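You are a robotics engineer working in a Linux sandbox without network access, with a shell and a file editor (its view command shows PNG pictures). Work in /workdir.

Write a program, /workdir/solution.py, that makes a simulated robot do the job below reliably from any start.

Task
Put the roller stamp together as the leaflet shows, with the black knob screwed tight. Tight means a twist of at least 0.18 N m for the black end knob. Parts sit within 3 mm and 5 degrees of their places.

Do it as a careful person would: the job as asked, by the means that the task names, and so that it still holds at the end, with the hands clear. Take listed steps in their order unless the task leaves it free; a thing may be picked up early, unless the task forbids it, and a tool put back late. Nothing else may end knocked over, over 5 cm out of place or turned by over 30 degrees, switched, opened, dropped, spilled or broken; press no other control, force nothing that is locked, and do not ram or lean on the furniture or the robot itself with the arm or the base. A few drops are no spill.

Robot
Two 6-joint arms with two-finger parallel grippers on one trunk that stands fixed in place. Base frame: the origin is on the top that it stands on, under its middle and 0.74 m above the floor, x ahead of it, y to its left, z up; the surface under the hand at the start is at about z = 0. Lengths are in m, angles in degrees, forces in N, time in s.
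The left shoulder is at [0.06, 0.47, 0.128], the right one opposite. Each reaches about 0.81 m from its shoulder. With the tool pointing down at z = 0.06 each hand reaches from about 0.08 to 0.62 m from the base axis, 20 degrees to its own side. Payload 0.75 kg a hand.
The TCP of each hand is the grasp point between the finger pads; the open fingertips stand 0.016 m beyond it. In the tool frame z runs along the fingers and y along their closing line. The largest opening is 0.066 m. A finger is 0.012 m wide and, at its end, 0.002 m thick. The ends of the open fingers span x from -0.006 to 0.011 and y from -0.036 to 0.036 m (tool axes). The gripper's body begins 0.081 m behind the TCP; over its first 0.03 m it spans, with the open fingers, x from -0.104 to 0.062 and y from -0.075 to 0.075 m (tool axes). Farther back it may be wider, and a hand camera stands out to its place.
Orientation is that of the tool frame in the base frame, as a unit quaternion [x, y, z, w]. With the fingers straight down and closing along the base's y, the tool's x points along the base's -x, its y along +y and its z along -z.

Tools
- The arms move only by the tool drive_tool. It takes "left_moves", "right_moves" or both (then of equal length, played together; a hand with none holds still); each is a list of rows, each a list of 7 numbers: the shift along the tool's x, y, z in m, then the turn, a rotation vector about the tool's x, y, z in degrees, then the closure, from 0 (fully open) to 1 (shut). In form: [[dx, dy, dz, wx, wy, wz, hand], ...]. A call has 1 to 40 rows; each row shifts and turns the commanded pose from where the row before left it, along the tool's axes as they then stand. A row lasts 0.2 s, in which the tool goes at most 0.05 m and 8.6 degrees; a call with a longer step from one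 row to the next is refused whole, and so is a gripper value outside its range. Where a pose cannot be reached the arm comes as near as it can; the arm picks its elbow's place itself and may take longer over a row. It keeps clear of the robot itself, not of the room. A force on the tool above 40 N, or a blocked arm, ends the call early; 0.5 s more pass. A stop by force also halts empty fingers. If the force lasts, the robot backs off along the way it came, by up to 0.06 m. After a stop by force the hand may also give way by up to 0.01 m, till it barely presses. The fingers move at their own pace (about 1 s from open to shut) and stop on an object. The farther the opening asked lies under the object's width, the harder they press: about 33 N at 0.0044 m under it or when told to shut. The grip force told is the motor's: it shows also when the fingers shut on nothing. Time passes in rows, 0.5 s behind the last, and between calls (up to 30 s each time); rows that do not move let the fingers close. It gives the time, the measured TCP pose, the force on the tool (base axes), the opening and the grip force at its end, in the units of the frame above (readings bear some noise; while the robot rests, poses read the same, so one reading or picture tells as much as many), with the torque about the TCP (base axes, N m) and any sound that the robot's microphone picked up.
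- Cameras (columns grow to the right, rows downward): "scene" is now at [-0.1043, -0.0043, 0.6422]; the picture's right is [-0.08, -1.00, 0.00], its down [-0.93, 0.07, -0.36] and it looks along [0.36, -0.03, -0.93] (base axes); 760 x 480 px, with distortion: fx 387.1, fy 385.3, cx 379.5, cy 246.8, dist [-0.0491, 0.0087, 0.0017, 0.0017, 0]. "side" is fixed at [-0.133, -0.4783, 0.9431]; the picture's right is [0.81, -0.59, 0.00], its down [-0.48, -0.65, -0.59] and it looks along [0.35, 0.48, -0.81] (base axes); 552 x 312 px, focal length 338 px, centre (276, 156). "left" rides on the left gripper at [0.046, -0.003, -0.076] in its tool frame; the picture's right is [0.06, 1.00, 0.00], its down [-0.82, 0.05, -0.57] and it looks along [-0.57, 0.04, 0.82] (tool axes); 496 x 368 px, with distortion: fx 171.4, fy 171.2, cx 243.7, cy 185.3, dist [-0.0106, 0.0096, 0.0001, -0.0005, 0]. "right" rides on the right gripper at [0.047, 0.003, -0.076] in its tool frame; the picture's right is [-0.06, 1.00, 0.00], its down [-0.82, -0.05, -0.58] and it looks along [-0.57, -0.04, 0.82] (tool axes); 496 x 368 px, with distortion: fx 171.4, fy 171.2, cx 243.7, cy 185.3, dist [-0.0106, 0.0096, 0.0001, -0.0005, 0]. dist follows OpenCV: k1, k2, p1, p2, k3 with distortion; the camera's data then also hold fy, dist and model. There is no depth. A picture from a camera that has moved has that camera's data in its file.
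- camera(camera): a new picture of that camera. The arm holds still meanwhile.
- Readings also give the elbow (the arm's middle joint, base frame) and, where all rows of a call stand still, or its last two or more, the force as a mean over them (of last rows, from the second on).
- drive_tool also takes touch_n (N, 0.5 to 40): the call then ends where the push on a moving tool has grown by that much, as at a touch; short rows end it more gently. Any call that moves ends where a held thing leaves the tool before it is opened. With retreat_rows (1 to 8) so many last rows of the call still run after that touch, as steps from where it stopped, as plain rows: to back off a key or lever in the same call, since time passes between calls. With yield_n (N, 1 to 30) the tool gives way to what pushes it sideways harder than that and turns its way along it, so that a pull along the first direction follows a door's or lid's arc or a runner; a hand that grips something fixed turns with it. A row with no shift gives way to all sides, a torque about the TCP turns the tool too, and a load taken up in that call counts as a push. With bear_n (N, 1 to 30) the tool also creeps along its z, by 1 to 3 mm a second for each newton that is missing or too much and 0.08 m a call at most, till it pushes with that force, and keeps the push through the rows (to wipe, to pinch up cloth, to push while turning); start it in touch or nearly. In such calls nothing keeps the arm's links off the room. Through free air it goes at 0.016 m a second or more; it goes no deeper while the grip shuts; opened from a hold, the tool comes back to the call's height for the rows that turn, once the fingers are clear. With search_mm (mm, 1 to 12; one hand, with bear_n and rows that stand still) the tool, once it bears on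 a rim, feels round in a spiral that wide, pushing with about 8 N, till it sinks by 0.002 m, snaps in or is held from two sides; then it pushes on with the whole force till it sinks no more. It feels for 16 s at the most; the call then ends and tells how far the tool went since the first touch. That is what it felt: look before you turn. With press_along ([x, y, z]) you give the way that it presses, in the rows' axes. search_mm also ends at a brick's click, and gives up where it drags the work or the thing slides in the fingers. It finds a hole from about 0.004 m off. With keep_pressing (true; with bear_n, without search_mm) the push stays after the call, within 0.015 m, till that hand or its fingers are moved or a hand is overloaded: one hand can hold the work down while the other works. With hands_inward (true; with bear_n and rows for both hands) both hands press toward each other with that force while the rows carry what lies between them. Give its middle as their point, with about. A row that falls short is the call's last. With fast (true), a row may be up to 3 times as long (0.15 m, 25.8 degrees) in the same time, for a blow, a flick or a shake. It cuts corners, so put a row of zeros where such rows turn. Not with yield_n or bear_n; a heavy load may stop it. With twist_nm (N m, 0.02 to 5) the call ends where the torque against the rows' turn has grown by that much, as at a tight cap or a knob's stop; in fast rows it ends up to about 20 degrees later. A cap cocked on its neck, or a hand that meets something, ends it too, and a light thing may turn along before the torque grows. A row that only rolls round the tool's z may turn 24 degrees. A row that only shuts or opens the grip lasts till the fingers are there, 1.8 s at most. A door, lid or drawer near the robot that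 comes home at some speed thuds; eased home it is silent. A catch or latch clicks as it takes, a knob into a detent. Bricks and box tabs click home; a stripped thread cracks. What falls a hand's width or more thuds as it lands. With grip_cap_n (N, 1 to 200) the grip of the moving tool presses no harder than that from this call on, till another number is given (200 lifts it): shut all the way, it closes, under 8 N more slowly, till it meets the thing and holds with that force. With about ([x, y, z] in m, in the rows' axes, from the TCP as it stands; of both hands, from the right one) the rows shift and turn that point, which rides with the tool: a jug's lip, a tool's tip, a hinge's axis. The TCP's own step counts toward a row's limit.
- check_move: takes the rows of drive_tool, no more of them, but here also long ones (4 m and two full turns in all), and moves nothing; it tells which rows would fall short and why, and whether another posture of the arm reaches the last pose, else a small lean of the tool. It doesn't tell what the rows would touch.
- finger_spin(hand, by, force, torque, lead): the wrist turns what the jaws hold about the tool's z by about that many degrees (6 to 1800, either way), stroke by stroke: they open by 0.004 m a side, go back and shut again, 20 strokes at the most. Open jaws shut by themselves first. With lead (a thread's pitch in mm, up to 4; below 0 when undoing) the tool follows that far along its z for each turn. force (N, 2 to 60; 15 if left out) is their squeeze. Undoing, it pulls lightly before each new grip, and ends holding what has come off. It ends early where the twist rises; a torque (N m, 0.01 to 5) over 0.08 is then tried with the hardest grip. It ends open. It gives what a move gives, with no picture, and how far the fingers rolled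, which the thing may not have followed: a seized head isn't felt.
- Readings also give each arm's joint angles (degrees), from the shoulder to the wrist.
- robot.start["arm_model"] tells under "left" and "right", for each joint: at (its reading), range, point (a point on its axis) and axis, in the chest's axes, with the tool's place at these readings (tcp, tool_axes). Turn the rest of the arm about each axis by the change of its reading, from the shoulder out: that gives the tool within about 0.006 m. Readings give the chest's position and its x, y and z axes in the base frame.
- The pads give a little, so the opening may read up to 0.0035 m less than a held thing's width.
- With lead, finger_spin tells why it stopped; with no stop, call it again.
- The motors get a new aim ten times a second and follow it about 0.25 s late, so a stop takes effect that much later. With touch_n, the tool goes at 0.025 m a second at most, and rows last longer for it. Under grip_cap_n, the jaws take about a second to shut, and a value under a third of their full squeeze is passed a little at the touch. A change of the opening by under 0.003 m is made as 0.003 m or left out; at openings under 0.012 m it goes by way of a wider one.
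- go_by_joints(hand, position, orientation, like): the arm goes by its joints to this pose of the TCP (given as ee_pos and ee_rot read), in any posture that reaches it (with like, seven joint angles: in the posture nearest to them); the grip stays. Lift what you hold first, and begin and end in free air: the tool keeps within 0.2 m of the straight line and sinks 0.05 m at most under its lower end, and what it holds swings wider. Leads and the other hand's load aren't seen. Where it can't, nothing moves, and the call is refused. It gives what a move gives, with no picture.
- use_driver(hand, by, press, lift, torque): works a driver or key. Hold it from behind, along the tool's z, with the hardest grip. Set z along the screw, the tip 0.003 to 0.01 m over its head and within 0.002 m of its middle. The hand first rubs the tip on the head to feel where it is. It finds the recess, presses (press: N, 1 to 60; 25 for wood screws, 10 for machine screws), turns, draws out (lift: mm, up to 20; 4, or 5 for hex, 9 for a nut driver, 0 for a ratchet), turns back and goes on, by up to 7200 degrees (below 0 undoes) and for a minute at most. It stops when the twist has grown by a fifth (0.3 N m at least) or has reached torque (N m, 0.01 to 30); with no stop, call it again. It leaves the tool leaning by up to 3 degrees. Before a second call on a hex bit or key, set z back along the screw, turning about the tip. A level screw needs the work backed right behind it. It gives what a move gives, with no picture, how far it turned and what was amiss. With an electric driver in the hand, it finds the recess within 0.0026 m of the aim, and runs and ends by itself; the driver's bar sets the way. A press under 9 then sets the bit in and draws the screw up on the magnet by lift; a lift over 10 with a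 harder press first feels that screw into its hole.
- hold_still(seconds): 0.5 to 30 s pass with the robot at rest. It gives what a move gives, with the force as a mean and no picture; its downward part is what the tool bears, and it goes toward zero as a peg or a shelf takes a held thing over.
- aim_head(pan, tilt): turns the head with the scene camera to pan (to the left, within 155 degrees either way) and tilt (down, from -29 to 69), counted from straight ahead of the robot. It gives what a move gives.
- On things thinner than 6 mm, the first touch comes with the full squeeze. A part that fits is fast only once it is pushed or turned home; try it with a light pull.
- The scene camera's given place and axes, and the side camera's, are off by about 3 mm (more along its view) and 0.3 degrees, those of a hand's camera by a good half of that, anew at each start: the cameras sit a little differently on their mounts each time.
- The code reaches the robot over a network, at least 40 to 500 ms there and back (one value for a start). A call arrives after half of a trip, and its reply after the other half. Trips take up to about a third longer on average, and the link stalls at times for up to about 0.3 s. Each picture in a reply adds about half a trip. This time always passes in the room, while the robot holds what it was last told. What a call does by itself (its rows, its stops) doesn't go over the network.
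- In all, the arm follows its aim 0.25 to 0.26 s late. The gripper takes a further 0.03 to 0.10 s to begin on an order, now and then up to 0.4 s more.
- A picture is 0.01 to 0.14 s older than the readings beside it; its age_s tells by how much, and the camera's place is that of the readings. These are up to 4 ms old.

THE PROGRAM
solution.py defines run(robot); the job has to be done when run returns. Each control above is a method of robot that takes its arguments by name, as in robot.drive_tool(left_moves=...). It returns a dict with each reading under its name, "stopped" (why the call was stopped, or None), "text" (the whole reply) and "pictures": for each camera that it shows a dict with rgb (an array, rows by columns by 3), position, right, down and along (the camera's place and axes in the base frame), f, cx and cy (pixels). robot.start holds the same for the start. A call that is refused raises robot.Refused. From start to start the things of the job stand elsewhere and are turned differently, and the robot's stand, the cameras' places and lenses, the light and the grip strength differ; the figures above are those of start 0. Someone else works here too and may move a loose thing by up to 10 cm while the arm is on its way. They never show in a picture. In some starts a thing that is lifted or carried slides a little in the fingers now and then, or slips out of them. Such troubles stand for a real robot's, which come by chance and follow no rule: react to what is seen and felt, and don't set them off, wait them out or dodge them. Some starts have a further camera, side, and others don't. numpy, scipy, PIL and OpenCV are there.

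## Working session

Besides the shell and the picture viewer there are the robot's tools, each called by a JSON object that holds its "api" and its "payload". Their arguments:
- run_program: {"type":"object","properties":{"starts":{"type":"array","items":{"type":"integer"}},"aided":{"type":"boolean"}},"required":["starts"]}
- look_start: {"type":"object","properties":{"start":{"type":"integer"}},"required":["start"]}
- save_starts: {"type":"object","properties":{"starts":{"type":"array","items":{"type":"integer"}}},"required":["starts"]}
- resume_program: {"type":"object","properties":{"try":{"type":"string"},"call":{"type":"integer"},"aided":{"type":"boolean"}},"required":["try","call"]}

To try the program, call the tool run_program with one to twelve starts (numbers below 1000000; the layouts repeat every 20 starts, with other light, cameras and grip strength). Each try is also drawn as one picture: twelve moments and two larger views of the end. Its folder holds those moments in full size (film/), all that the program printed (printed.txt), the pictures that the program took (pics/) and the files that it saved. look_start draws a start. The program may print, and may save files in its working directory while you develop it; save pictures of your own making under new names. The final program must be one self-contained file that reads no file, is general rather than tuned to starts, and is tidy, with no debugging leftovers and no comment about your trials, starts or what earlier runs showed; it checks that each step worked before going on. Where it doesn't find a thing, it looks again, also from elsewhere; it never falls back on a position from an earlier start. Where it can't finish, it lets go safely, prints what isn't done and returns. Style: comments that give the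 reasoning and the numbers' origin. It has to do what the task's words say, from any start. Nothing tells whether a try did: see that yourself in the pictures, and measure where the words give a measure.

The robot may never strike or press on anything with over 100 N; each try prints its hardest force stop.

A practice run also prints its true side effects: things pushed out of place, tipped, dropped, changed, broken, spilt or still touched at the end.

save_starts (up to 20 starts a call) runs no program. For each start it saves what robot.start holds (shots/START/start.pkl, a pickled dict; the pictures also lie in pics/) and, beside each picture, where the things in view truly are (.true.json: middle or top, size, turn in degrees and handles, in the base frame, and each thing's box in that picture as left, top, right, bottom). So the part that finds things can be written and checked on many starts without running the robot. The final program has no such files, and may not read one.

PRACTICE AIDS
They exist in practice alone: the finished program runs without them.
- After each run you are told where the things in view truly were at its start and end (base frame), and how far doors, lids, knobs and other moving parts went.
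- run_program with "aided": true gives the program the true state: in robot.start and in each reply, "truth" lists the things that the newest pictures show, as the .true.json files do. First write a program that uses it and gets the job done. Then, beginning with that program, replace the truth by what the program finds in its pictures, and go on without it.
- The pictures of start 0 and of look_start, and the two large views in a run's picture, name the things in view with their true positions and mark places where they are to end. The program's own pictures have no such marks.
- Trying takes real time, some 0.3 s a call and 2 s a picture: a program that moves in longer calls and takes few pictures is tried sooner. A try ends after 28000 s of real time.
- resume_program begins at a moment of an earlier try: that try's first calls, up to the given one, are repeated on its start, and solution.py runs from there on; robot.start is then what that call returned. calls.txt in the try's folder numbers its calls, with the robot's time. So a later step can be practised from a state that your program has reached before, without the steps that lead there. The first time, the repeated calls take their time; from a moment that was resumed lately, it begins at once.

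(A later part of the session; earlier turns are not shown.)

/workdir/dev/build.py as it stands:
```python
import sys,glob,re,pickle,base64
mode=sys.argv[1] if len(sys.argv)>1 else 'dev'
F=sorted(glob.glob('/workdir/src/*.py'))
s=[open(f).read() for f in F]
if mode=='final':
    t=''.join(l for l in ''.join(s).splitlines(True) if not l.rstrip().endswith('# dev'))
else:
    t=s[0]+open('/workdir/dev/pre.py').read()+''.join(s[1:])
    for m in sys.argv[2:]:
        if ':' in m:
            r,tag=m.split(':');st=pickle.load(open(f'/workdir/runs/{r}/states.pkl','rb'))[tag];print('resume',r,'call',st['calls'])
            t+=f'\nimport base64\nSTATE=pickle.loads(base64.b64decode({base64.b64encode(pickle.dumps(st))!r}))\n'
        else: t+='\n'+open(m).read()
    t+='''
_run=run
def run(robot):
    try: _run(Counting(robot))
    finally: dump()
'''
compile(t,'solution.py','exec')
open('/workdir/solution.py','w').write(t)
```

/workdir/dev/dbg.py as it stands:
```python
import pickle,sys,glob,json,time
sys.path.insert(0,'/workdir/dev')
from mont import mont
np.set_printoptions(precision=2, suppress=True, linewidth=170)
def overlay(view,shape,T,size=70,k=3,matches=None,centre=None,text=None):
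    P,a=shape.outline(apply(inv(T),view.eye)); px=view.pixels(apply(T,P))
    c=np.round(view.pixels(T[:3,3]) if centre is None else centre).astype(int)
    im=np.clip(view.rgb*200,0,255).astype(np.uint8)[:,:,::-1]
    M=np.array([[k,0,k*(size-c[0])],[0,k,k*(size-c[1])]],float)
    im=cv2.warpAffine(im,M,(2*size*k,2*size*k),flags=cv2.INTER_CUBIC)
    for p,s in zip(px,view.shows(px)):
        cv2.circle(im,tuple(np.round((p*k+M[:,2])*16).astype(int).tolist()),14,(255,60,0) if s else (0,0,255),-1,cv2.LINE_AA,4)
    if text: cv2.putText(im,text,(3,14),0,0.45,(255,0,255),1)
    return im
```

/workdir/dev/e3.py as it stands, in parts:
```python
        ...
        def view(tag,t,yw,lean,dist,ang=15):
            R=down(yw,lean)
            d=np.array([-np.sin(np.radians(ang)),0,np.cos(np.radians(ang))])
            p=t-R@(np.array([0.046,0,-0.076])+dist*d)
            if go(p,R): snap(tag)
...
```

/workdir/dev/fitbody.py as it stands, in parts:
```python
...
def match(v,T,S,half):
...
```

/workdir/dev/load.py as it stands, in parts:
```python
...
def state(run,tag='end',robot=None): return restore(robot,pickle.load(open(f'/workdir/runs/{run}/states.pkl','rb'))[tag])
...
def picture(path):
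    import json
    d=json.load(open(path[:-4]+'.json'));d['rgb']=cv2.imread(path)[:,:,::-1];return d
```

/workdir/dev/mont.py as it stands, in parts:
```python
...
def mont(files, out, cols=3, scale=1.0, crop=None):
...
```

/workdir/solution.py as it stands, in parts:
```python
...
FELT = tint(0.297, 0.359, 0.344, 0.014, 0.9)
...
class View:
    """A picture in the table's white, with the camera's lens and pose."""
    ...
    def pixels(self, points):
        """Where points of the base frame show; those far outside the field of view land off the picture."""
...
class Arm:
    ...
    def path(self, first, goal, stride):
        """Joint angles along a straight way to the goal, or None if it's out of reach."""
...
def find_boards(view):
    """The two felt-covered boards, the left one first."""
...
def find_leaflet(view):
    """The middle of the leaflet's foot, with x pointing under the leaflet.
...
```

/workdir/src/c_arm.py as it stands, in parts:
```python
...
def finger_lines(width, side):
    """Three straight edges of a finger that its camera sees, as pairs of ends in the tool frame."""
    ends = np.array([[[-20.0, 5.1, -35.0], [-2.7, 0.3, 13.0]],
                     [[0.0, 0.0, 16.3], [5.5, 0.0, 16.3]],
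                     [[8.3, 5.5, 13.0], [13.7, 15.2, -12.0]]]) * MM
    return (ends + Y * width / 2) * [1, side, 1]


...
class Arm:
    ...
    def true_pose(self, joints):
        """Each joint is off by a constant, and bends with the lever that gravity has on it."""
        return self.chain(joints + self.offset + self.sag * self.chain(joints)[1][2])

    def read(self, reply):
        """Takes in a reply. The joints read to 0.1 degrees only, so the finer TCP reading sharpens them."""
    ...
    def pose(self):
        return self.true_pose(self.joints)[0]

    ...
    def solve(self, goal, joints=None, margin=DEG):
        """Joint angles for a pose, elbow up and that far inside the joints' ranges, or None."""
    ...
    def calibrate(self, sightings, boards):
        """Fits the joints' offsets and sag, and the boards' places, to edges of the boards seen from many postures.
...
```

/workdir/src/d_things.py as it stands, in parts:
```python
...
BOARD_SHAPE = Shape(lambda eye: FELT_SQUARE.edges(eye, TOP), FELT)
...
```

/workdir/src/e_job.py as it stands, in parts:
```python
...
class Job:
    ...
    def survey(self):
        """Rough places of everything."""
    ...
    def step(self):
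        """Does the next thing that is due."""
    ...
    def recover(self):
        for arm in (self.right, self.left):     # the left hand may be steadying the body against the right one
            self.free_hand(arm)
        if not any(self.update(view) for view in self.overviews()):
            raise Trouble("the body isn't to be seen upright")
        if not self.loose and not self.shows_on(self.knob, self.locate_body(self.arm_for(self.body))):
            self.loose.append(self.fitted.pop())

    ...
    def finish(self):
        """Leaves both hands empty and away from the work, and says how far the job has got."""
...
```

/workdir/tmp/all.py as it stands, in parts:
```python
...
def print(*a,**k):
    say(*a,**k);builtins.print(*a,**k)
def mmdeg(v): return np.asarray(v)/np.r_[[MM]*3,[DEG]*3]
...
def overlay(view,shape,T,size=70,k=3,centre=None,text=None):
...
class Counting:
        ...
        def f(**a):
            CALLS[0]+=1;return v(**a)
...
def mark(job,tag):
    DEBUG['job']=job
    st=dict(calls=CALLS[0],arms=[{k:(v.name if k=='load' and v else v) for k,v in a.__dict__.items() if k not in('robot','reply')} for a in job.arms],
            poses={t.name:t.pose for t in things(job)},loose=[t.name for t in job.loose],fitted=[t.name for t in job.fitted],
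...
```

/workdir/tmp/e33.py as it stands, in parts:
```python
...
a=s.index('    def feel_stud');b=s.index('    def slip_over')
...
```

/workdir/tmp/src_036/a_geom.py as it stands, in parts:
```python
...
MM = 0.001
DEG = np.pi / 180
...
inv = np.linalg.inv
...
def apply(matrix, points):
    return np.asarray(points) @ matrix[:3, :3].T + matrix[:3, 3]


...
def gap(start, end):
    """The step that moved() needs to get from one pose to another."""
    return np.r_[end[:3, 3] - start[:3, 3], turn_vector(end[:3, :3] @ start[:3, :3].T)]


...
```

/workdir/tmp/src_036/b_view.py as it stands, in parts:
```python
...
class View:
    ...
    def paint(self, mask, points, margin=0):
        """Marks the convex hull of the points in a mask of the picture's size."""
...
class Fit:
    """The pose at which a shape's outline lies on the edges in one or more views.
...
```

View /workdir/runs/039_start5178/film.png

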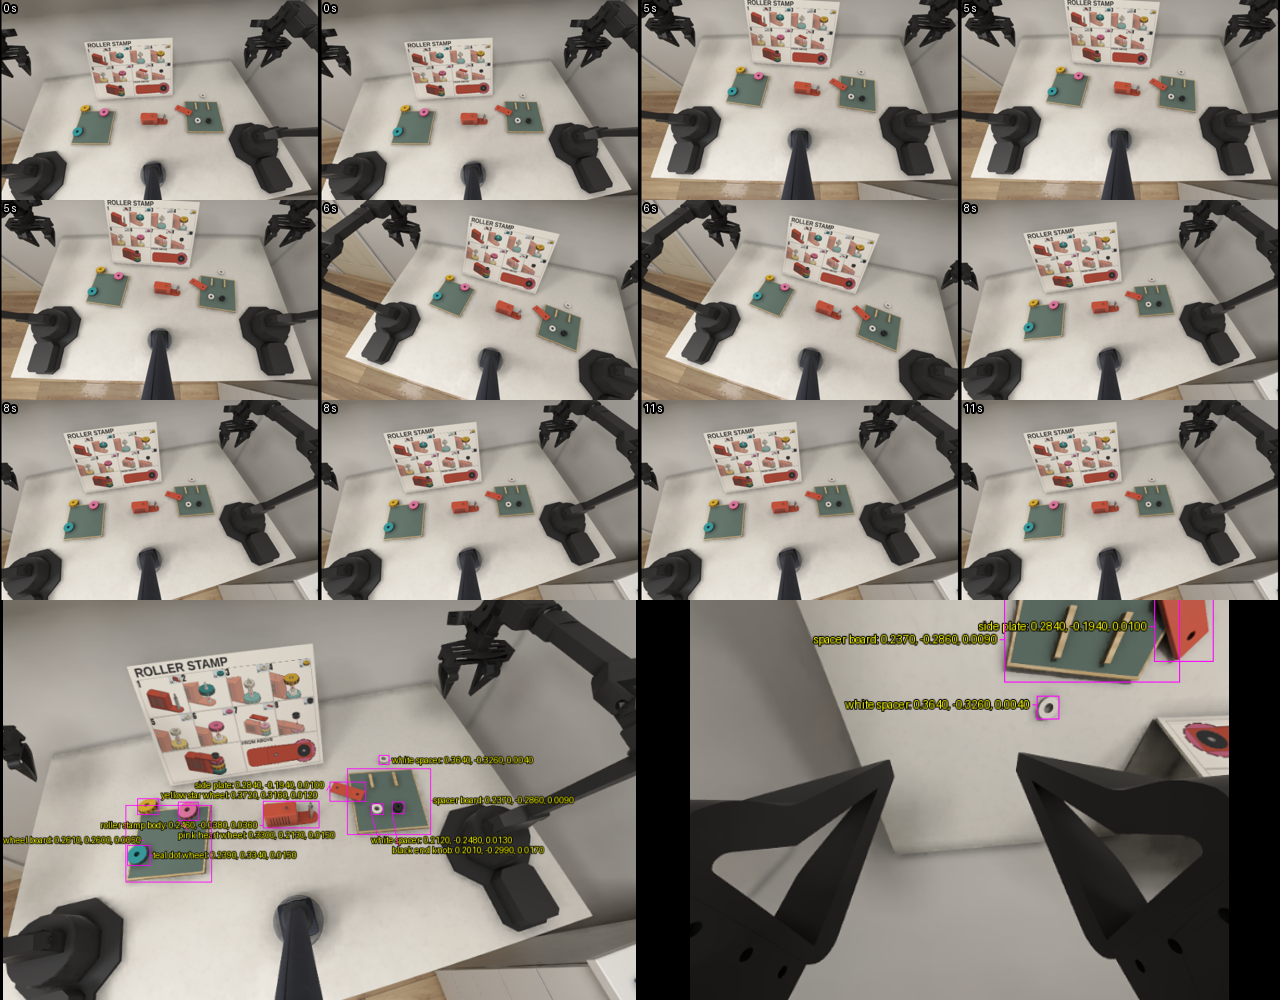

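```bash
cd /workdir && cat dev/off.py | head -60; cat > tmp/f1.py <<'EOF'
import sys,json,numpy as np,cv2
sys.path.insert(0,'/workdir')
from solution import *
from PIL import Image
def load(p):
    j=json.load(open(p[:-4]+'.json')); return j,np.array(Image.open(p).convert('RGB'))
j,rgb=load('runs/039_start5178/pics/004_scene.png'); print(j)
EOF
python tmp/f1.py
```

```text
LOG=[]
exec(''.join(open(f'/workdir/src/{n}.py').read() for n in('a_geom','b_view','c_arm'))+open('/workdir/dev/dbg.py').read())
class Mock:
    def __init__(s,start): s.start=start
    def camera(s,camera): return {'pictures':{camera:s.pic}}
def view_of(arm,l):
    arm.read(l[3]);arm.robot.pic=l[2];return arm.look()
def board_shape(h=86):
    p=Prism(-h,h,h,(0.01,0.01),0,9,pitch=5)
    return Shape(lambda eye:p.edges(eye,TOP),FELT)
def sighting(view,shape,fit,index):
    points,across,way,offsets,strength=match_edges(view,shape,fit.pose,1.5)
    good=(strength>0.25)&(np.abs(offsets)<0.7)
    return view.joints,index,apply(inv(fit.pose),points[good])[::2],unit(across[good][::2])@view.pose[:3,:3]
def calib(st,h=86,show=False):
    log,ml,start=pickle.load(open(f'/workdir/runs/005_start{st}/log.pkl','rb'))
    truth={t['name']:t for t in start['truth']}
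    boards=[upright([*truth[n]['centre'][:2],0],truth[n]['yaw']*DEG) for n in('wheel board','spacer board')]
    robot=Mock(start);arms={};ims=[];B=board_shape(h)
    for side in('left','right'):
        a=arms[side]=Arm(robot,side);a.boards=boards;S=[]
        own=side=='right'
        L=[l for l in log if l[1]==side];L=[l for l in L if l[0]=='board']+[l for l in L if l[0] not in('board','step')]
        for i,l in enumerate(L):
            v=view_of(a,l)
            for k in((int(own),) if i<3 else (0,1)):
                if i<3: f=Fit([v],B,a.boards[k],[20*MM]*3+[4*DEG]*3,(25,18,12,8,5,3,2,1.5))
                else: f=Fit([v],B,a.boards[k],[5*MM]*3+[1*DEG]*3,(8,5,3,2,1.5))
                good=f.score>0.18 and f.count>25
                if show: print(side,l[0],k,round(f.score,2),f.count,(gap(a.boards[k],f.pose)/np.r_[[MM]*3,[DEG]*3]))
                if good: S.append(sighting(v,B,f,k))
                if i<3: ims.append(overlay(v,B,f.pose,180,1))
            if i in(0,2,8,len(L)-1):
                t=time.time();e=a.calibrate(S,boards)
                if show or i>10: print(st,side,len(S),'off',a.offset/DEG,'sag',a.sag/DEG,'err',round(e/DEG,3),[gap(b,c)[[0,1,5]]/[MM,MM,DEG] for b,c in zip(boards,a.boards)],round(time.time()-t,2))
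    if show: mont(ims,'/workdir/tmp/a.png',3)
    return arms,log,start
if __name__=='__main__':
    calib(1,show=True)
    for h in(84.5,85,85.5):
        print(h)
        for st in(6,8,9): calib(st,h)
{'position': [-0.1005, 0.0001, 0.6449], 'right': [0.0014, -1.0, 0.0], 'down': [-0.9137, -0.0012, -0.4064], 'along': [0.4064, 0.0006, -0.9137], 'f': 352.5, 'cx': 379.5, 'cy': 246.8, 'fy': 350.9, 'dist': [-0.0491, 0.0087, 0.0017, 0.0017, 0], 'model': 'radial', 'age_s': 0.121}
```

View /workdir/runs/039_start5178/pics/004_scene.png

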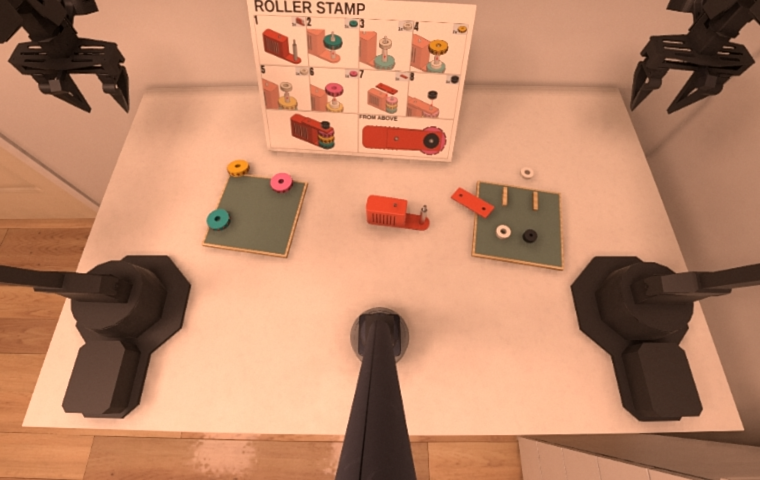

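```bash
cd /workdir && cat > dev/pic.py <<'EOF'
import sys,json,glob,re,numpy as np,cv2
from PIL import Image
def load(p):
    j=json.load(open(p[:-4]+'.json')); j['rgb']=np.array(Image.open(p).convert('RGB')); return j
def pics(d,cam):
    return sorted(glob.glob(f'{d}/pics/*_{cam}.png'),key=lambda p:int(re.match(r'\d+',p.split('/')[-1]).group()))
EOF
cat > tmp/f1.py <<'EOF'
import sys
sys.path[:0]=['/workdir','/workdir/dev']
from solution import *
from pic import *
np.set_printoptions(precision=3,suppress=True)
for p in pics('runs/039_start5178','scene'):
    j=load(p);v=View(j);rgb=j['rgb'].reshape(-1,3).astype(float)
    pale=rgb.min(1);top=rgb[pale>=np.percentile(pale,80)]
    print(p,np.median(top,0),(top>=254).mean(0),len(find_boards(v)),find_leaflet(v) is not None)
    px=v.pixels(np.array([[0.25,0.25,0.009],[0.18,-0.33,0.009]])).round().astype(int)
    for x,y in px:
        c=v.rgb[y-3:y+4,x-3:x+4].mean((0,1));print('   felt',c,c/c.sum(),FELT(c))
    for lo,hi in((200,215),(215,230),(230,240),(240,250),(250,254),(254,256)):
        s=rgb[(rgb[:,0]>=lo)&(rgb[:,0]<hi)]; 
        if len(s): m=np.median(s,0);print('     ',lo,len(s),m,m/m[1])
EOF
python tmp/f1.py; ls shots | tr '\n' ' '; ls shots/1 shots/1/pics
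```

```text
runs/039_start5178/pics/000_scene.png [255. 189. 150.] [0.682 0.    0.   ] 2 True
   felt [0.475 0.55  0.519] [0.308 0.356 0.336] 0.76892847
   felt [0.441 0.508 0.477] [0.309 0.356 0.335] 0.69071347
      200 35279 [206. 148. 117.] [1.392 1.    0.791]
      215 23987 [223. 160. 126.] [1.394 1.    0.787]
      230 25876 [235. 169. 133.] [1.391 1.    0.787]
      240 31089 [243. 176. 138.] [1.381 1.    0.784]
      250 9037 [252. 182. 144.] [1.385 1.    0.791]
      254 53278 [255. 193. 153.] [1.321 1.    0.793]
runs/039_start5178/pics/004_scene.png [255. 197. 156.] [0.933 0.    0.   ] 0 True
   felt [0.482 0.535 0.507] [0.316 0.351 0.333] 0.37357262
   felt [0.444 0.491 0.464] [0.317 0.351 0.332] 0.31069744
      200 43358 [206. 146. 115.] [1.411 1.    0.788]
      215 32438 [223. 160. 126.] [1.394 1.    0.787]
      230 27217 [235. 169. 133.] [1.391 1.    0.787]
      240 32348 [244. 176. 139.] [1.386 1.    0.79 ]
      250 10094 [252. 182. 144.] [1.385 1.    0.791]
      254 69489 [255. 197. 156.] [1.294 1.    0.792]
runs/039_start5178/pics/006_scene.png [255. 195. 154.] [0.788 0.    0.   ] 0 True
   felt [0.483 0.545 0.513] [0.313 0.353 0.333] 0.48451802
   felt [0.448 0.505 0.475] [0.314 0.354 0.332] 0.4656373
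      200 49441 [206. 146. 115.] [1.411 1.    0.788]
      215 32805 [222. 159. 125.] [1.396 1.    0.786]
      230 27142 [235. 170. 133.] [1.382 1.    0.782]
      240 33046 [244. 176. 139.] [1.386 1.    0.79 ]
      250 9074 [252. 182. 144.] [1.385 1.    0.791]
      254 60342 [255. 197. 157.] [1.294 1.    0.797]
runs/039_start5178/pics/008_scene.png [255. 194. 153.] [0.831 0.    0.   ] 1 True
   felt [0.481 0.546 0.515] [0.312 0.354 0.334] 0.555057
   felt [0.436 0.493 0.465] [0.313 0.354 0.333] 0.5164834
      200 34414 [206. 147. 116.] [1.401 1.    0.789]
      215 30218 [223. 160. 126.] [1.394 1.    0.787]
      230 25800 [235. 169. 133.] [1.391 1.    0.787]
      240 30927 [244. 176. 139.] [1.386 1.    0.79 ]
      250 9530 [252. 182. 144.] [1.385 1.    0.791]
      254 63105 [255. 195. 155.] [1.308 1.    0.795]
0 1 10 11 12 13 14 15 16 17 18 19 2 3 4 5 6 7 8 9 shots/1:
pics
start.pkl

shots/1/pics:
000_left.json
000_left.png
000_left.true.json
000_right.json
000_right.png
000_right.true.json
000_scene.json
000_scene.png
000_scene.true.json
000_side.json
000_side.png
000_side.true.json
```

```bash
cd /workdir && python - <<'EOF'
import cv2,numpy as np
d='runs/038_start4021/pics/'
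ims=[cv2.imread(d+n) for n in('064_left.png','074_left.png','079_left.png','095_left.png')]
cv2.imwrite('tmp/a.png',np.vstack([np.hstack(ims[:2]),np.hstack(ims[2:])]))
EOF
```

```text
(no output)
```

View /workdir/tmp/a.png

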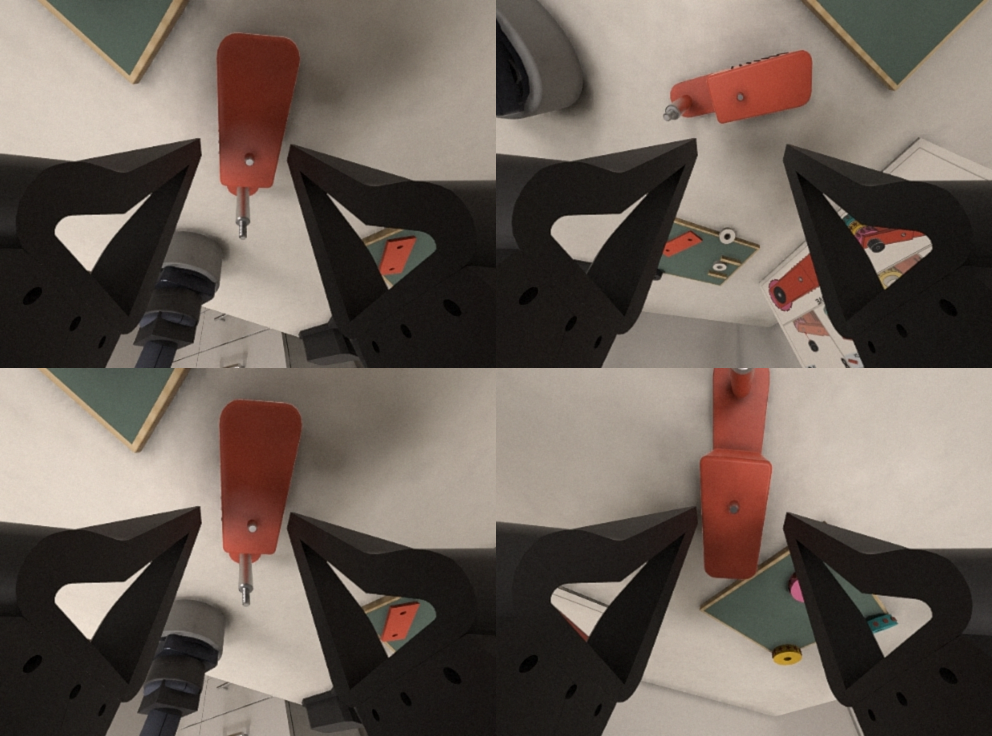

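```bash
cd /workdir && cat dev/go.py dev/pre.py; sed -n '/def calibrate/,/self.park(arm)/p' src/e_job.py; sed -n '/def pick/,/fresh=True/p' src/e_job.py; cat dev/ov.py
```

```text
KEEP=True
_whole=run
def run(robot):
    if 'STATE' not in globals(): return _whole(robot)
    job=restore(robot,STATE)
    for arm in job.arms:
        if arm.load is not None:
            try:
                part=arm.load
                if slant_of(arm.grip)>17*DEG: job.lay_down(arm)
                else: job.put_on(arm);job.check_on(arm,part);job.fitted.append(job.loose.pop(0))
            except Trouble as t: print('Mishap',t);job.recover()
    job.assemble();job.finish()
import pickle, time, os
LOG=[];DEBUG={'truth':{},'n':0,'ims':[],'rec':[]}
np.set_printoptions(precision=2, suppress=True, linewidth=200)
import builtins,io
_SAY=io.StringIO()
def say(*a,**k): builtins.print(*a,file=_SAY,**k)
def print(*a,**k):
    say(*a,**k);builtins.print(*a,**k)
def mmdeg(v): return np.asarray(v)/np.r_[[MM]*3,[DEG]*3]
def note_truth(reply):
    DEBUG['n']+=1
    T={}
    for t in reply.get('truth',[]) or []: T.setdefault(t['name'],[]).append(t)
    DEBUG['truth'].update(T)
def note_sound(reply):
    for l in (reply.get('text') or '').splitlines():
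        if any(w in l.lower() for w in('sound','heard','crack','thud','click','microphone')): print('   SOUND',reply.get('time'),l[:200])
def overlay(view,shape,T,size=70,k=3,centre=None,text=None):
    P,a=shape.outline(apply(inv(T),view.eye)); px=view.pixels(apply(T,P))
    c=np.round((px.min(0)+px.max(0))/2 if centre is None else centre).astype(int)
    im=np.clip(view.rgb*200,0,255).astype(np.uint8)[:,:,::-1]
    M=np.array([[k,0,k*(size-c[0])],[0,k,k*(size-c[1])]],float)
    im=cv2.warpAffine(im,M,(int(2*size*k),int(2*size*k)),flags=cv2.INTER_CUBIC)
    for p,s in zip(px,view.shows(px)|shape.in_hand):
        cv2.circle(im,tuple(np.clip(np.round((p*k+M[:,2])*16),-1e6,1e6).astype(int).tolist()),12,(255,60,0) if s else (0,0,255),-1,cv2.LINE_AA,4)
    if text: cv2.putText(im,text,(3,14),0,0.42,(255,0,255),1)
    return im
def show(tag,view,shape,fit,before=None,extra=None):
    name=getattr(shape,'name','');i=len(DEBUG['ims']);T=fit.pose
    o=f'  [{i}] {tag} {name} score {fit.score:.2f} n {fit.count} at {T[:3,3]/MM} tilt {angle_between(T[:3,2],Z)/DEG:.1f}'
    key=[k for k in DEBUG['truth'] if name and k.endswith(name.split()[-1]) and (not name.endswith('wheel') or k.startswith(name[:4]))]
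    if key:
        def c(t): return np.array(t['centre']) if name!='body' else np.r_[t['centre'][:2],0]+0.047*turn(Z*t['yaw']*DEG)@X
        t=min(DEBUG['truth'][key[0]],key=lambda t:norm(T[:3,3]-c(t)))
        o+=f" | err {(T[:3,3]-c(t))/MM} true tilt {t.get('tilt',0)}"
        if name in('body','side plate'): o+=f" yaw err {wrapped(2*(heading(T[:3,0])-t['yaw']*DEG))/2/DEG:.1f}"
    if before is not None: o+=f' | moved {mmdeg(gap(before,T))}'
    if extra is not None: o+=f' | {np.round(extra,2)}'
    say(o)
    big=name=='body' or name=='side plate' or np.ptp(view.pixels(apply(T,shape.outline(apply(inv(T),view.eye))[0])),axis=0).max()>100
    DEBUG['ims'].append(overlay(view,shape,T,*((120,1.25) if big else (60,2.5)),text=f'{i} {tag} {name} {fit.score:.2f}'))
    if KEEP:
        d=dict(view.__dict__);d['rgb']=cv2.imencode('.jpg',np.clip(view.rgb*160+0.5,0,255).astype(np.uint8),[1,98,cv2.IMWRITE_JPEG_SAMPLING_FACTOR,cv2.IMWRITE_JPEG_SAMPLING_FACTOR_444])[1];d['covered']=cv2.imencode('.png',view.covered)[1];DEBUG['rec'].append((i,tag,name,d,T,before))
KEEP=False
def dump():
    open('say.txt','w').write(_SAY.getvalue())
    ims=DEBUG['ims']
    for p in range(0,len(ims),24):
        part=ims[p:p+24];M=np.zeros((300*((len(part)+5)//6),1800,3),np.uint8)
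        for k,im in enumerate(part): M[k//6*300:k//6*300+300,k%6*300:k%6*300+300]=im
        cv2.imwrite(f'fits{p//24}.jpg',M,[1,90])
    pickle.dump((LOG,DEBUG['rec']),open('log.pkl','wb'))
    if 'job' in DEBUG: mark(DEBUG['job'],'end')
    pickle.dump(STATES,open('states.pkl','wb'))
STATES={};CALLS=[0]
class Counting:
    def __init__(s,r): s._r=r
    def __getattr__(s,k):
        v=getattr(s._r,k)
        if k in('start','Refused'): return v
        def f(**a):
            CALLS[0]+=1;return v(**a)
        return f
def things(job): return [job.body]+job.fitted+job.loose
def mark(job,tag):
    DEBUG['job']=job
    st=dict(calls=CALLS[0],arms=[{k:(v.name if k=='load' and v else v) for k,v in a.__dict__.items() if k not in('robot','reply')} for a in job.arms],
            poses={t.name:t.pose for t in things(job)},loose=[t.name for t in job.loose],fitted=[t.name for t in job.fitted],
            rest={k:getattr(job,k) for k in('boards','ribs','leaflet','twist','workplace','screwed')},held=[t.name for t in things(job) if t.was_held],aside=[t.name for t in job.laid_aside])
    STATES[tag]=copy.deepcopy(st);say('#### mark',tag,'call',CALLS[0],'time',max(a.reply['time'] for a in job.arms))
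def restore(robot,st):
    init=Arm.__init__
    Arm.__init__=lambda s,r,side: s.__dict__.update(robot=r,reply={'time':0})
    job=Job(robot);Arm.__init__=init
    T={t.name:t for t in things(job)}
    for a,d in zip(job.arms,st['arms']):
        a.__dict__.update(d);a.load=T.get(a.load)
    for n,p in st['poses'].items(): T[n].pose=p
    job.loose=[T[n] for n in st['loose']];job.fitted=[T[n] for n in st['fitted']]
    for n in st.get('held',[]): T[n].was_held=True
    job.laid_aside=[T[n] for n in st.get('aside',[])]
    job.__dict__.update(st['rest']);CALLS[0]=st['calls'];DEBUG['job']=job
    return job
    def calibrate(self, arm):
        """Shows the boards to the hand's camera from the postures that it will work in, and fits the arm to them."""
        own = self.arms.index(arm)
        centre, inward = self.boards[own][:3, 3], -np.sign(arm.base[1])
        middle = np.array([0.2, 0.0, 0.0])
        # (where, camera's heading mirrored for the left arm, lean): first the own board from high above.
        tour = [(centre + Z * 0.17, 180, 0), (centre + Z * 0.17, 230, 0), (centre + Z * 0.17, 280, 0),
                (centre + Z * 0.11, 100, 0), (centre + Z * 0.11, 160, 20), (centre + Z * 0.11, 230, -20),
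                (middle + Z * 0.14, 270, 0), (middle + Z * 0.14, 180, 0), (middle + Z * 0.12, 90, 0)]
        detour = [(place + Z * 0.03, side + 25, lean) for place, side, lean in tour]
        sightings, miss = [], np.inf
        for stop, (place, side, lean) in enumerate(tour + detour):
            if stop >= len(tour) and len(sightings) >= 7:
                break
            try:
                self.travel(arm, pose(pointing_down(inward * side * DEG, lean * DEG), place), 10 * MM)
            except Trouble:
                continue
            view = arm.look()
            rough = len(sightings) < 3
            spread = np.repeat((20 * MM, 4 * DEG) if rough else (5 * MM, DEG), 3)
            reaches = (25, 18, 12, 8, 5, 3, 2, 1.5) if rough else (8, 5, 3, 2, 1.5)
            for index in [own] if rough else [0, 1]:
                fit = Fit([view], BOARD_SHAPE, arm.boards[index], spread, reaches)
                if fit.score > SURE and fit.count > 25:
                    points, across, _, offsets, strength = match_edges(view, BOARD_SHAPE, fit.pose, 1.5)
                    good = np.flatnonzero((strength > 0.25) & (np.abs(offsets) < 0.7))[::2]
                    normals = unit(across[good]) @ view.pose[:3, :3]
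                    sightings.append((view.joints, index, apply(inv(fit.pose), points[good]), normals))
                say("   board", stop, index, round(fit.score, 2), fit.count, mmdeg(gap(arm.boards[index], fit.pose)))  # dev
            if sightings:
                miss = arm.calibrate(sightings, self.boards)
        say("calibrated", arm.side, len(sightings), round(miss / DEG, 3), arm.offset / DEG, arm.sag / DEG)  # dev
        if len(sightings) < 5 or miss > 0.2 * DEG:
            raise Trouble(f"the {arm.side} hand's camera doesn't see the boards well enough")
        self.park(arm)
    def pick(self, arm, part, views, destination=None):
        """Grips and lifts a thing that has just been measured in these views."""
        grip, opening = self.plan_grip(arm, part, destination)
        arm.set_fingers(opening)
        self.travel(arm, part.pose @ inv(grip) @ shift(Z * -RUN_UP))
        spread = [3 * MM] * 3 + ([0.3 * DEG] * 2 + [3 * DEG] if part is self.body else [5 * DEG] * 3)
        # Look again on the way in and just before closing: the part may have been moved meanwhile.
        for back in (12 * MM, 0.0, 0.0):
            views.append(arm.look())
            fit = Fit(views[-3:], part, part.pose, spread, (5, 3, 2, 1.5))
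            show("approach", views[-1], part, fit, part.pose)  # dev
            if not lies_at(views[-1], part, fit.pose):
                raise Trouble(f"the {part.name} is no longer where it was")
            part.pose = fit.pose
            goal = part.pose @ inv(grip) @ shift(Z * -back)
            if not arm.is_at(goal, 0.8 * MM):
                arm.go(goal, 0.8 * MM, stride=8 * MM)
        arm.set_fingers(0)
        say("   closed: width %.1f force %.1f" % (arm.width / MM, arm.reply[arm.side + "_gripper_force"]))  # dev
        if not self.holds(arm, part):
            raise Trouble(f"the fingers missed the {part.name}")
        arm.load, arm.grip, part.was_held = part, grip, True
        rise = 25 * MM
        if part is not self.body and self.is_over_seat(part, 20 * MM):
            rise = max(rise, STUD.top + 15 * MM - part.pose[2, 3])
        arm.go(shift(Z * rise) @ arm.pose, 5 * MM, stride=8 * MM)
        self.measure_grip(arm, fresh=True)
exec(open('/workdir/dev/load.py').read())
# usage: ov.py RUN idx...  -> full views with overlay
R={r[0]:r for r in records(sys.argv[1])};job=state(sys.argv[1]);T_={t.name:t for t in things(job)}
ims=[]
for a in sys.argv[2:]:
    full=a.endswith('f');i,tag,name,v,T,before=R[int(a.rstrip('f'))]
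    sh=T_.get(name) or job.plate
    ims.append(overlay(v,sh,T,*((250,0.9) if full else (45,5)),centre=(248,184) if full else None,text=f'{i} {tag} {name}'))
sys.path.insert(0,'/workdir/dev');from mont import mont
mont(ims,'/workdir/tmp/a.png',min(4,len(ims)))
```

```bash
cd /workdir && cat > dev/short.py <<'EOF'
KEEP=True
def run(robot):
    job=Job(robot);job.survey()
    for arm in job.arms: job.calibrate(arm)
    mark(job,'calibrated')
    for _ in range(2):
        try: job.step();break
        except Trouble as t: print('Mishap',t);job.recover()
    job.finish()
EOF
python dev/build.py dev dev/short.py
```

```text
(no output)
```

{"api": "run_program", "payload": {"starts": [4021], "aided": true}}

```text
start 4021: the program ran to its end; ended at 151 s after 72 calls; force stops 0; side effects: none; picture: runs/040_start4021/film.png
truly, at the start (base frame, m): roller stamp body middle [0.187, 0.054, 0.036], turned -142.0 degrees; teal dot wheel middle [0.203, 0.326, 0.014], turned -66.0 degrees; white spacer middle [0.274, -0.16, 0.01], turned 66.0 degrees; yellow star wheel middle [0.337, 0.296, 0.015], turned 105.0 degrees; white spacer middle [0.297, -0.254, 0.013], turned -113.0 degrees; pink heart wheel middle [0.217, 0.189, 0.015], turned -140.0 degrees; side plate middle [0.201, -0.217, 0.012], turned 59.0 degrees; black end knob middle [0.181, -0.332, 0.017], turned -66.0 degrees; roller stamp leaflet middle [0.519, -0.103, 0.133], turned -90.0 degrees; spacer board middle [0.254, -0.256, 0.009], turned -94.0 degrees; wheel board middle [0.262, 0.225, 0.005], turned -95.0 degrees
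truly, at the end (base frame, m): roller stamp body middle [0.187, 0.054, 0.036], turned -142.0 degrees; teal dot wheel middle [0.203, 0.326, 0.014], turned -66.0 degrees; white spacer middle [0.274, -0.16, 0.01], turned 66.0 degrees; yellow star wheel middle [0.337, 0.296, 0.015], turned 105.0 degrees; white spacer middle [0.297, -0.254, 0.013], turned -113.0 degrees; pink heart wheel middle [0.217, 0.189, 0.015], turned -140.0 degrees; side plate middle [0.201, -0.217, 0.012], turned 59.0 degrees; black end knob middle [0.181, -0.332, 0.017], turned -66.0 degrees; spacer board middle [0.254, -0.256, 0.009], turned -94.0 degrees; wheel board middle [0.262, 0.225, 0.005], turned -95.0 degrees; roller stamp leaflet middle [0.519, -0.103, 0.133], turned -90.0 degrees
Mishap the body is no longer where it was
Mishap the body is no longer where it was
Not done: still to go on, in this order: teal wheel, first spacer, yellow wheel, second spacer, pink wheel, side plate, knob.
```

```bash
cd /workdir && cut -c1-220 runs/040_start4021/say.txt; cat dev/load.py; python - <<'EOF'
exec(open('/workdir/dev/load.py').read())
for r in ('040_start4021','035_start100','035_start104'):
    try:
        job=state(r)
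        for a in job.arms: print(r,a.side,mmdeg(gap(a.told_mount,a.mount)),a.offset/DEG,a.sag/DEG)
    except Exception as e: print(r,e)
EOF
```

```text
   find body 0.86 (array([152.46,  27.23]), np.float64(-144.00000000000003))
   find teal wheel [(0.89, [206.0, 325.0])]
   find first spacer [(1.72, [302.0, -251.0]), (1.42, [278.0, -157.0]), (0.45, [414.0, -71.0])]
   find yellow wheel [(0.92, [341.0, 296.0])]
   find second spacer [(1.72, [302.0, -251.0]), (1.42, [278.0, -157.0]), (0.45, [414.0, -71.0])]
   find pink wheel [(0.93, [221.0, 190.0])]
   find side plate [(0.97, [204.0, -214.0])]
   find knob [(0.9, [189.0, -332.0])]
   board 0 0 0.55 91 [-23.83 -11.91   0.49  -2.6    3.34   3.12]
   board 1 0 0.62 121 [ 1.51  2.85  0.11 -0.79 -0.05  0.07]
   board 2 0 0.54 123 [ 3.8   2.09  0.96 -0.46  0.42 -0.33]
   board 3 0 0.55 74 [ 2.   -5.65  1.53 -0.45 -0.04  0.16]
   board 3 1 0.0 0 [0. 0. 0. 0. 0. 0.]
   board 4 0 0.57 105 [-2.19 -1.81  2.08 -0.23 -0.33  0.23]
   board 4 1 0.0 0 [0. 0. 0. 0. 0. 0.]
   board 5 0 0.57 98 [-1.19  3.06  3.5  -0.59 -1.07  0.03]
   board 5 1 0.0 0 [0. 0. 0. 0. 0. 0.]
   board 6 0 0.0 0 [0. 0. 0. 0. 0. 0.]
   board 6 1 0.47 128 [ 2.02 -1.15  0.56 -0.28 -0.24  0.08]
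   board 7 0 0.23 45 [-0.67 -2.9  -2.09  0.14 -0.11  0.06]
   board 7 1 0.47 24 [-3.19 -2.5   1.7   0.12 -0.06  0.13]
   board 8 0 0.5 103 [-2.64 -4.16 -5.62 -0.47 -0.14  0.08]
   board 8 1 0.0 0 [0. 0. 0. 0. 0. 0.]
calibrated left 8 0.188 [ 1.11  1.38 -0.53 -4.29  0.79 -0.91] [-0.    1.47  2.66 -7.31 -1.47  0.  ]
   board 0 1 0.53 91 [-11.07   6.42   0.19   1.83   0.7    0.91]
   board 1 1 0.53 121 [ 0.14 -0.84  0.13  0.81 -1.03  0.21]
   board 2 1 0.5 120 [ 0.41 -0.03 -0.04  0.41 -0.5   0.11]
   board 3 0 0.0 0 [0. 0. 0. 0. 0. 0.]
   board 3 1 0.54 91 [-0.47  0.84  0.21  0.41 -0.24  0.03]
   board 4 0 0.0 0 [0. 0. 0. 0. 0. 0.]
   board 4 1 0.49 104 [ 0.4  -0.37 -0.38  0.76 -0.25 -0.13]
   board 5 0 0.0 0 [0. 0. 0. 0. 0. 0.]
   board 5 1 0.52 93 [ 0.27 -0.55  1.4   0.26 -0.46 -0.03]
   board 6 0 0.5 121 [-4.49  0.52  2.28  0.21  0.02 -0.29]
   board 6 1 0.0 0 [0. 0. 0. 0. 0. 0.]
   board 7 0 0.64 33 [-0.9   0.16  0.04  0.    0.06 -0.14]
   board 7 1 0.46 30 [ 0.33  0.74 -0.58 -0.04 -0.03 -0.05]
   board 8 0 0.0 0 [0. 0. 0. 0. 0. 0.]
   board 8 1 0.38 121 [-0.24  0.75 -0.93  0.6  -0.04  0.14]
calibrated right 10 0.054 [ 0.02  0.21 -0.28 -1.44  1.05  1.87] [ 0.   -0.2  -0.08 -0.55 -0.62  0.  ]
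#### mark calibrated call 44 time 99.3
  [0] body body score 0.57 n 105 at [150.38  28.17   0.69] tilt 0.1 | err [0.42 3.1  0.69] true tilt 0 yaw err 0.4 | moved [-2.44  2.16  0.69  0.05 -0.04  0.99] | [0.43 0.41 0.68 0.19 0.19 0.3 ]
  [1] body body score 0.57 n 105 at [150.37  28.17   0.7 ] tilt 0.1 | err [0.4  3.11 0.7 ] true tilt 0 yaw err 0.4 | moved [-0.01  0.01  0.01  0.    0.   -0.01] | [0.42 0.4  0.67 0.19 0.19 0.29]
   grip: cost 0.08 tilt 0 open 0.0494 in hand 0
  [2] approach body score 0.32 n 209 at [149.82  28.25   1.39] tilt 0.2 | err [-0.15  3.18  1.39] true tilt 0 yaw err 0.3 | moved [-0.55  0.07  0.69  0.09 -0.02 -0.12]
Mishap the body is no longer where it was
   find body 0.86 (array([152.46,  27.23]), np.float64(-144.00000000000003))
   find teal wheel [(0.88, [206.0, 325.0])]
   find first spacer [(1.71, [302.0, -251.0]), (1.39, [278.0, -157.0]), (0.44, [414.0, -74.0])]
   find yellow wheel [(0.92, [341.0, 296.0])]
   find second spacer [(1.71, [302.0, -251.0]), (1.39, [278.0, -157.0]), (0.44, [414.0, -74.0])]
   find pink wheel [(0.94, [221.0, 190.0])]
   find side plate [(0.96, [204.0, -214.0])]
   find knob [(0.9, [189.0, -332.0]), (0.42, [321.0, 277.0])]
  [3] body body score 0.46 n 143 at [151.27  27.79   0.26] tilt 0.1 | err [1.3  2.72 0.26] true tilt 0 yaw err 1.0 | moved [-1.71  1.86  0.26 -0.02 -0.07  1.49] | [0.28 0.29 0.69 0.19 0.19 0.19]
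  [4] body body score 0.46 n 143 at [151.26  27.77   0.28] tilt 0.1 | err [1.3  2.71 0.28] true tilt 0 yaw err 1.1 | moved [-0.   -0.01  0.02  0.    0.    0.  ] | [0.28 0.29 0.69 0.19 0.19 0.19]
   grip: cost 0.08 tilt 0 open 0.0494 in hand 0
  [5] approach body score 0.31 n 248 at [151.12  27.81   0.59] tilt 0.3 | err [1.16 2.74 0.59] true tilt 0 yaw err 1.0 | moved [-0.14  0.03  0.31 -0.1  -0.16 -0.07]
Mishap the body is no longer where it was
   find body 0.86 (array([152.46,  27.23]), np.float64(-144.00000000000003))
   find teal wheel [(0.88, [206.0, 325.0])]
   find first spacer [(1.72, [302.0, -251.0]), (1.39, [278.0, -157.0]), (0.43, [414.0, -71.0])]
   find yellow wheel [(0.92, [341.0, 296.0])]
   find second spacer [(1.72, [302.0, -251.0]), (1.39, [278.0, -157.0]), (0.43, [414.0, -71.0])]
   find pink wheel [(0.94, [221.0, 190.0])]
   find side plate [(0.96, [204.0, -214.0])]
   find knob [(0.89, [189.0, -332.0]), (0.44, [321.0, 277.0])]
Not done: still to go on, in this order: teal wheel, first spacer, yellow wheel, second spacer, pink wheel, side plate, knob.
import glob,pickle,sys
_s=[open(f).read() for f in sorted(glob.glob('/workdir/src/*.py'))]
open('/workdir/tmp/all.py','w').write(_s[0]+open('/workdir/dev/pre.py').read()+''.join(_s[1:]))
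exec(compile(open('/workdir/tmp/all.py').read(),'/workdir/tmp/all.py','exec'))
say=print=builtins.print
def state(run,tag='end',robot=None): return restore(robot,pickle.load(open(f'/workdir/runs/{run}/states.pkl','rb'))[tag])
def records(run):
    out=[]
    for i,tag,name,d,T,before in pickle.load(open(f'/workdir/runs/{run}/log.pkl','rb'))[1]:
        v=View.__new__(View);v.__dict__.update(d);v.rgb,v.covered=(v.rgb.astype(np.float32),v.covered) if v.rgb.ndim==3 else (cv2.imdecode(v.rgb,1).astype(np.float32)/160,cv2.imdecode(v.covered,0));out.append((i,tag,name,v,T,before))
    return out
def picture(path):
    import json
    d=json.load(open(path[:-4]+'.json'));d['rgb']=cv2.imread(path)[:,:,::-1];return d
040_start4021 left [-2.02 -0.05  1.29  0.01 -0.   -0.02] [ 1.11  1.38 -0.53 -4.29  0.79 -0.91] [-0.    1.47  2.66 -7.31 -1.47  0.  ]
040_start4021 right [-0.62  0.71  0.91 -0.03 -0.05  0.02] [ 0.02  0.21 -0.28 -1.44  1.05  1.87] [ 0.   -0.2  -0.08 -0.55 -0.62  0.  ]
035_start100 left [-3.34  0.77  1.71 -0.14 -0.03  0.08] [ 1.99  0.13 -0.66 -5.73 -1.68 -0.39] [-0.   -1.16 -0.68 -0.29  0.08  0.  ]
035_start100 right [ 1.72 -0.96  0.1  -0.04 -0.04  0.08] [-1.39 -0.01 -0.26  2.21  2.22  3.79] [-0.    0.41 -0.3  -0.37 -0.31  0.  ]
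035_start104 left [ 0.08 -0.64  0.05 -0.07 -0.01 -0.01] [ 0.17 -0.15 -0.15  1.44 -0.62  0.39] [ 0.    0.    0.04  0.01 -0.1  -0.  ]
035_start104 right [-0.91 -0.25  0.64  0.04 -0.04  0.02] [-1.05 -0.55 -0.2   3.72 -0.04  0.57] [ 0.    0.3  -0.46 -0.09 -0.24  0.  ]
```

```bash
cd /workdir && grep -h "^calibrated" runs/03[0-5]_start*/say.txt | awk '{print $4}' | sort -n | awk '{a[NR]=$1} END {print NR, a[1],a[int(NR/4)],a[int(NR/2)],a[int(NR*.75)],a[int(NR*.9)],a[NR-4],a[NR-3],a[NR-2],a[NR-1],a[NR]}'; grep "^calibrated" runs/03[0-5]_start*/say.txt | awk '$4>0.1' ; cat > tmp/c1.py <<'EOF'
exec(open('/workdir/dev/load.py').read())
sys.path.insert(0,'/workdir/dev');from pic import pics;from mont import mont
job=state('040_start4021');arm=job.left
def joints_of(arm,view):
    o,s=arm.offset,arm.sag;arm.offset=arm.sag=np.zeros(6);j=arm.solve(view.pose@inv(arm.told_mount),margin=-1);arm.offset,arm.sag=o,s;return j
ims=[]
for p in pics('runs/040_start4021','left')[1:10]:
    v=View(picture(p));j=joints_of(arm,v);v.pose=arm.true_pose(j)[0]@arm.mount
    for side in(1,-1):
        root = np.array([[-25, 8, -50], [25, 20, -35], [30, 30, -40], [0, 60, -60]]) * MM + Y * 0.033
        v.paint(v.covered,apply(arm.true_pose(j)[0],np.vstack([finger_lines(0.066,side).reshape(-1,3),root*[1,side,1]])),3)
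    best=max(((Fit([v],BOARD_SHAPE,b,[10*MM]*3+[3*DEG]*3,(12,8,5,3,2,1.5)),b) for b in arm.boards),key=lambda f:f[0].score*f[0].count)
    print(p[-12:],(j/DEG).round(0),round(best[0].score,2),mmdeg(gap(best[1],best[0].pose)))
    ims.append(overlay(v,BOARD_SHAPE,best[1],250,1.0,centre=(248,184)))
mont(ims,'/workdir/tmp/a.png',3)
print(picture(p)['f'],picture(p)['dist'])
EOF
python tmp/c1.py
```

```text
68 0.018 0.033 0.042 0.052 0.069 0.07 0.073 0.076 0.077 0.086
007_left.png [ 51.  -7. 108.  -1.  78.  51.] 0.54 [-2.91 -1.64  1.75 -0.05  0.47 -0.13]
010_left.png [ 50.  -6. 109.   4.  79.   2.] 0.62 [-1.03  1.59  1.68  0.3   0.44 -0.12]
013_left.png [ 51.  -7. 109.   3.  78. -46.] 0.54 [ 1.79  2.22  1.93  0.52  0.1  -0.16]
016_left.png [ 50.  -4. 118.   4.  66. 133.] 0.55 [ 1.2  -4.94  1.38  0.09 -0.08 -0.16]
018_left.png [ 38.   3. 112.  22.  77.  56.] 0.57 [-0.41 -0.37  1.5   0.33  0.04 -0.4 ]
021_left.png [ 51. -15. 133.   4.  44.   3.] 0.58 [ 0.06  0.95  1.48  0.19  0.54 -0.17]
024_left.png [ 73.  27.  69.   4.  85. -14.] 0.48 [-0.17  1.86  1.35  0.25 -0.2   0.2 ]
027_left.png [72. 27. 69.  4. 85. 74.] 0.64 [-4.14  0.51  0.93  0.28 -0.02 -0.09]
029_left.png [ 72.  26.  72.   4.  82. 165.] 0.5 [-0.2  -3.56  0.87  0.02 -0.06 -0.06]
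171.4 [-0.0106, 0.0096, 0.0001, -0.0005, 0]
```

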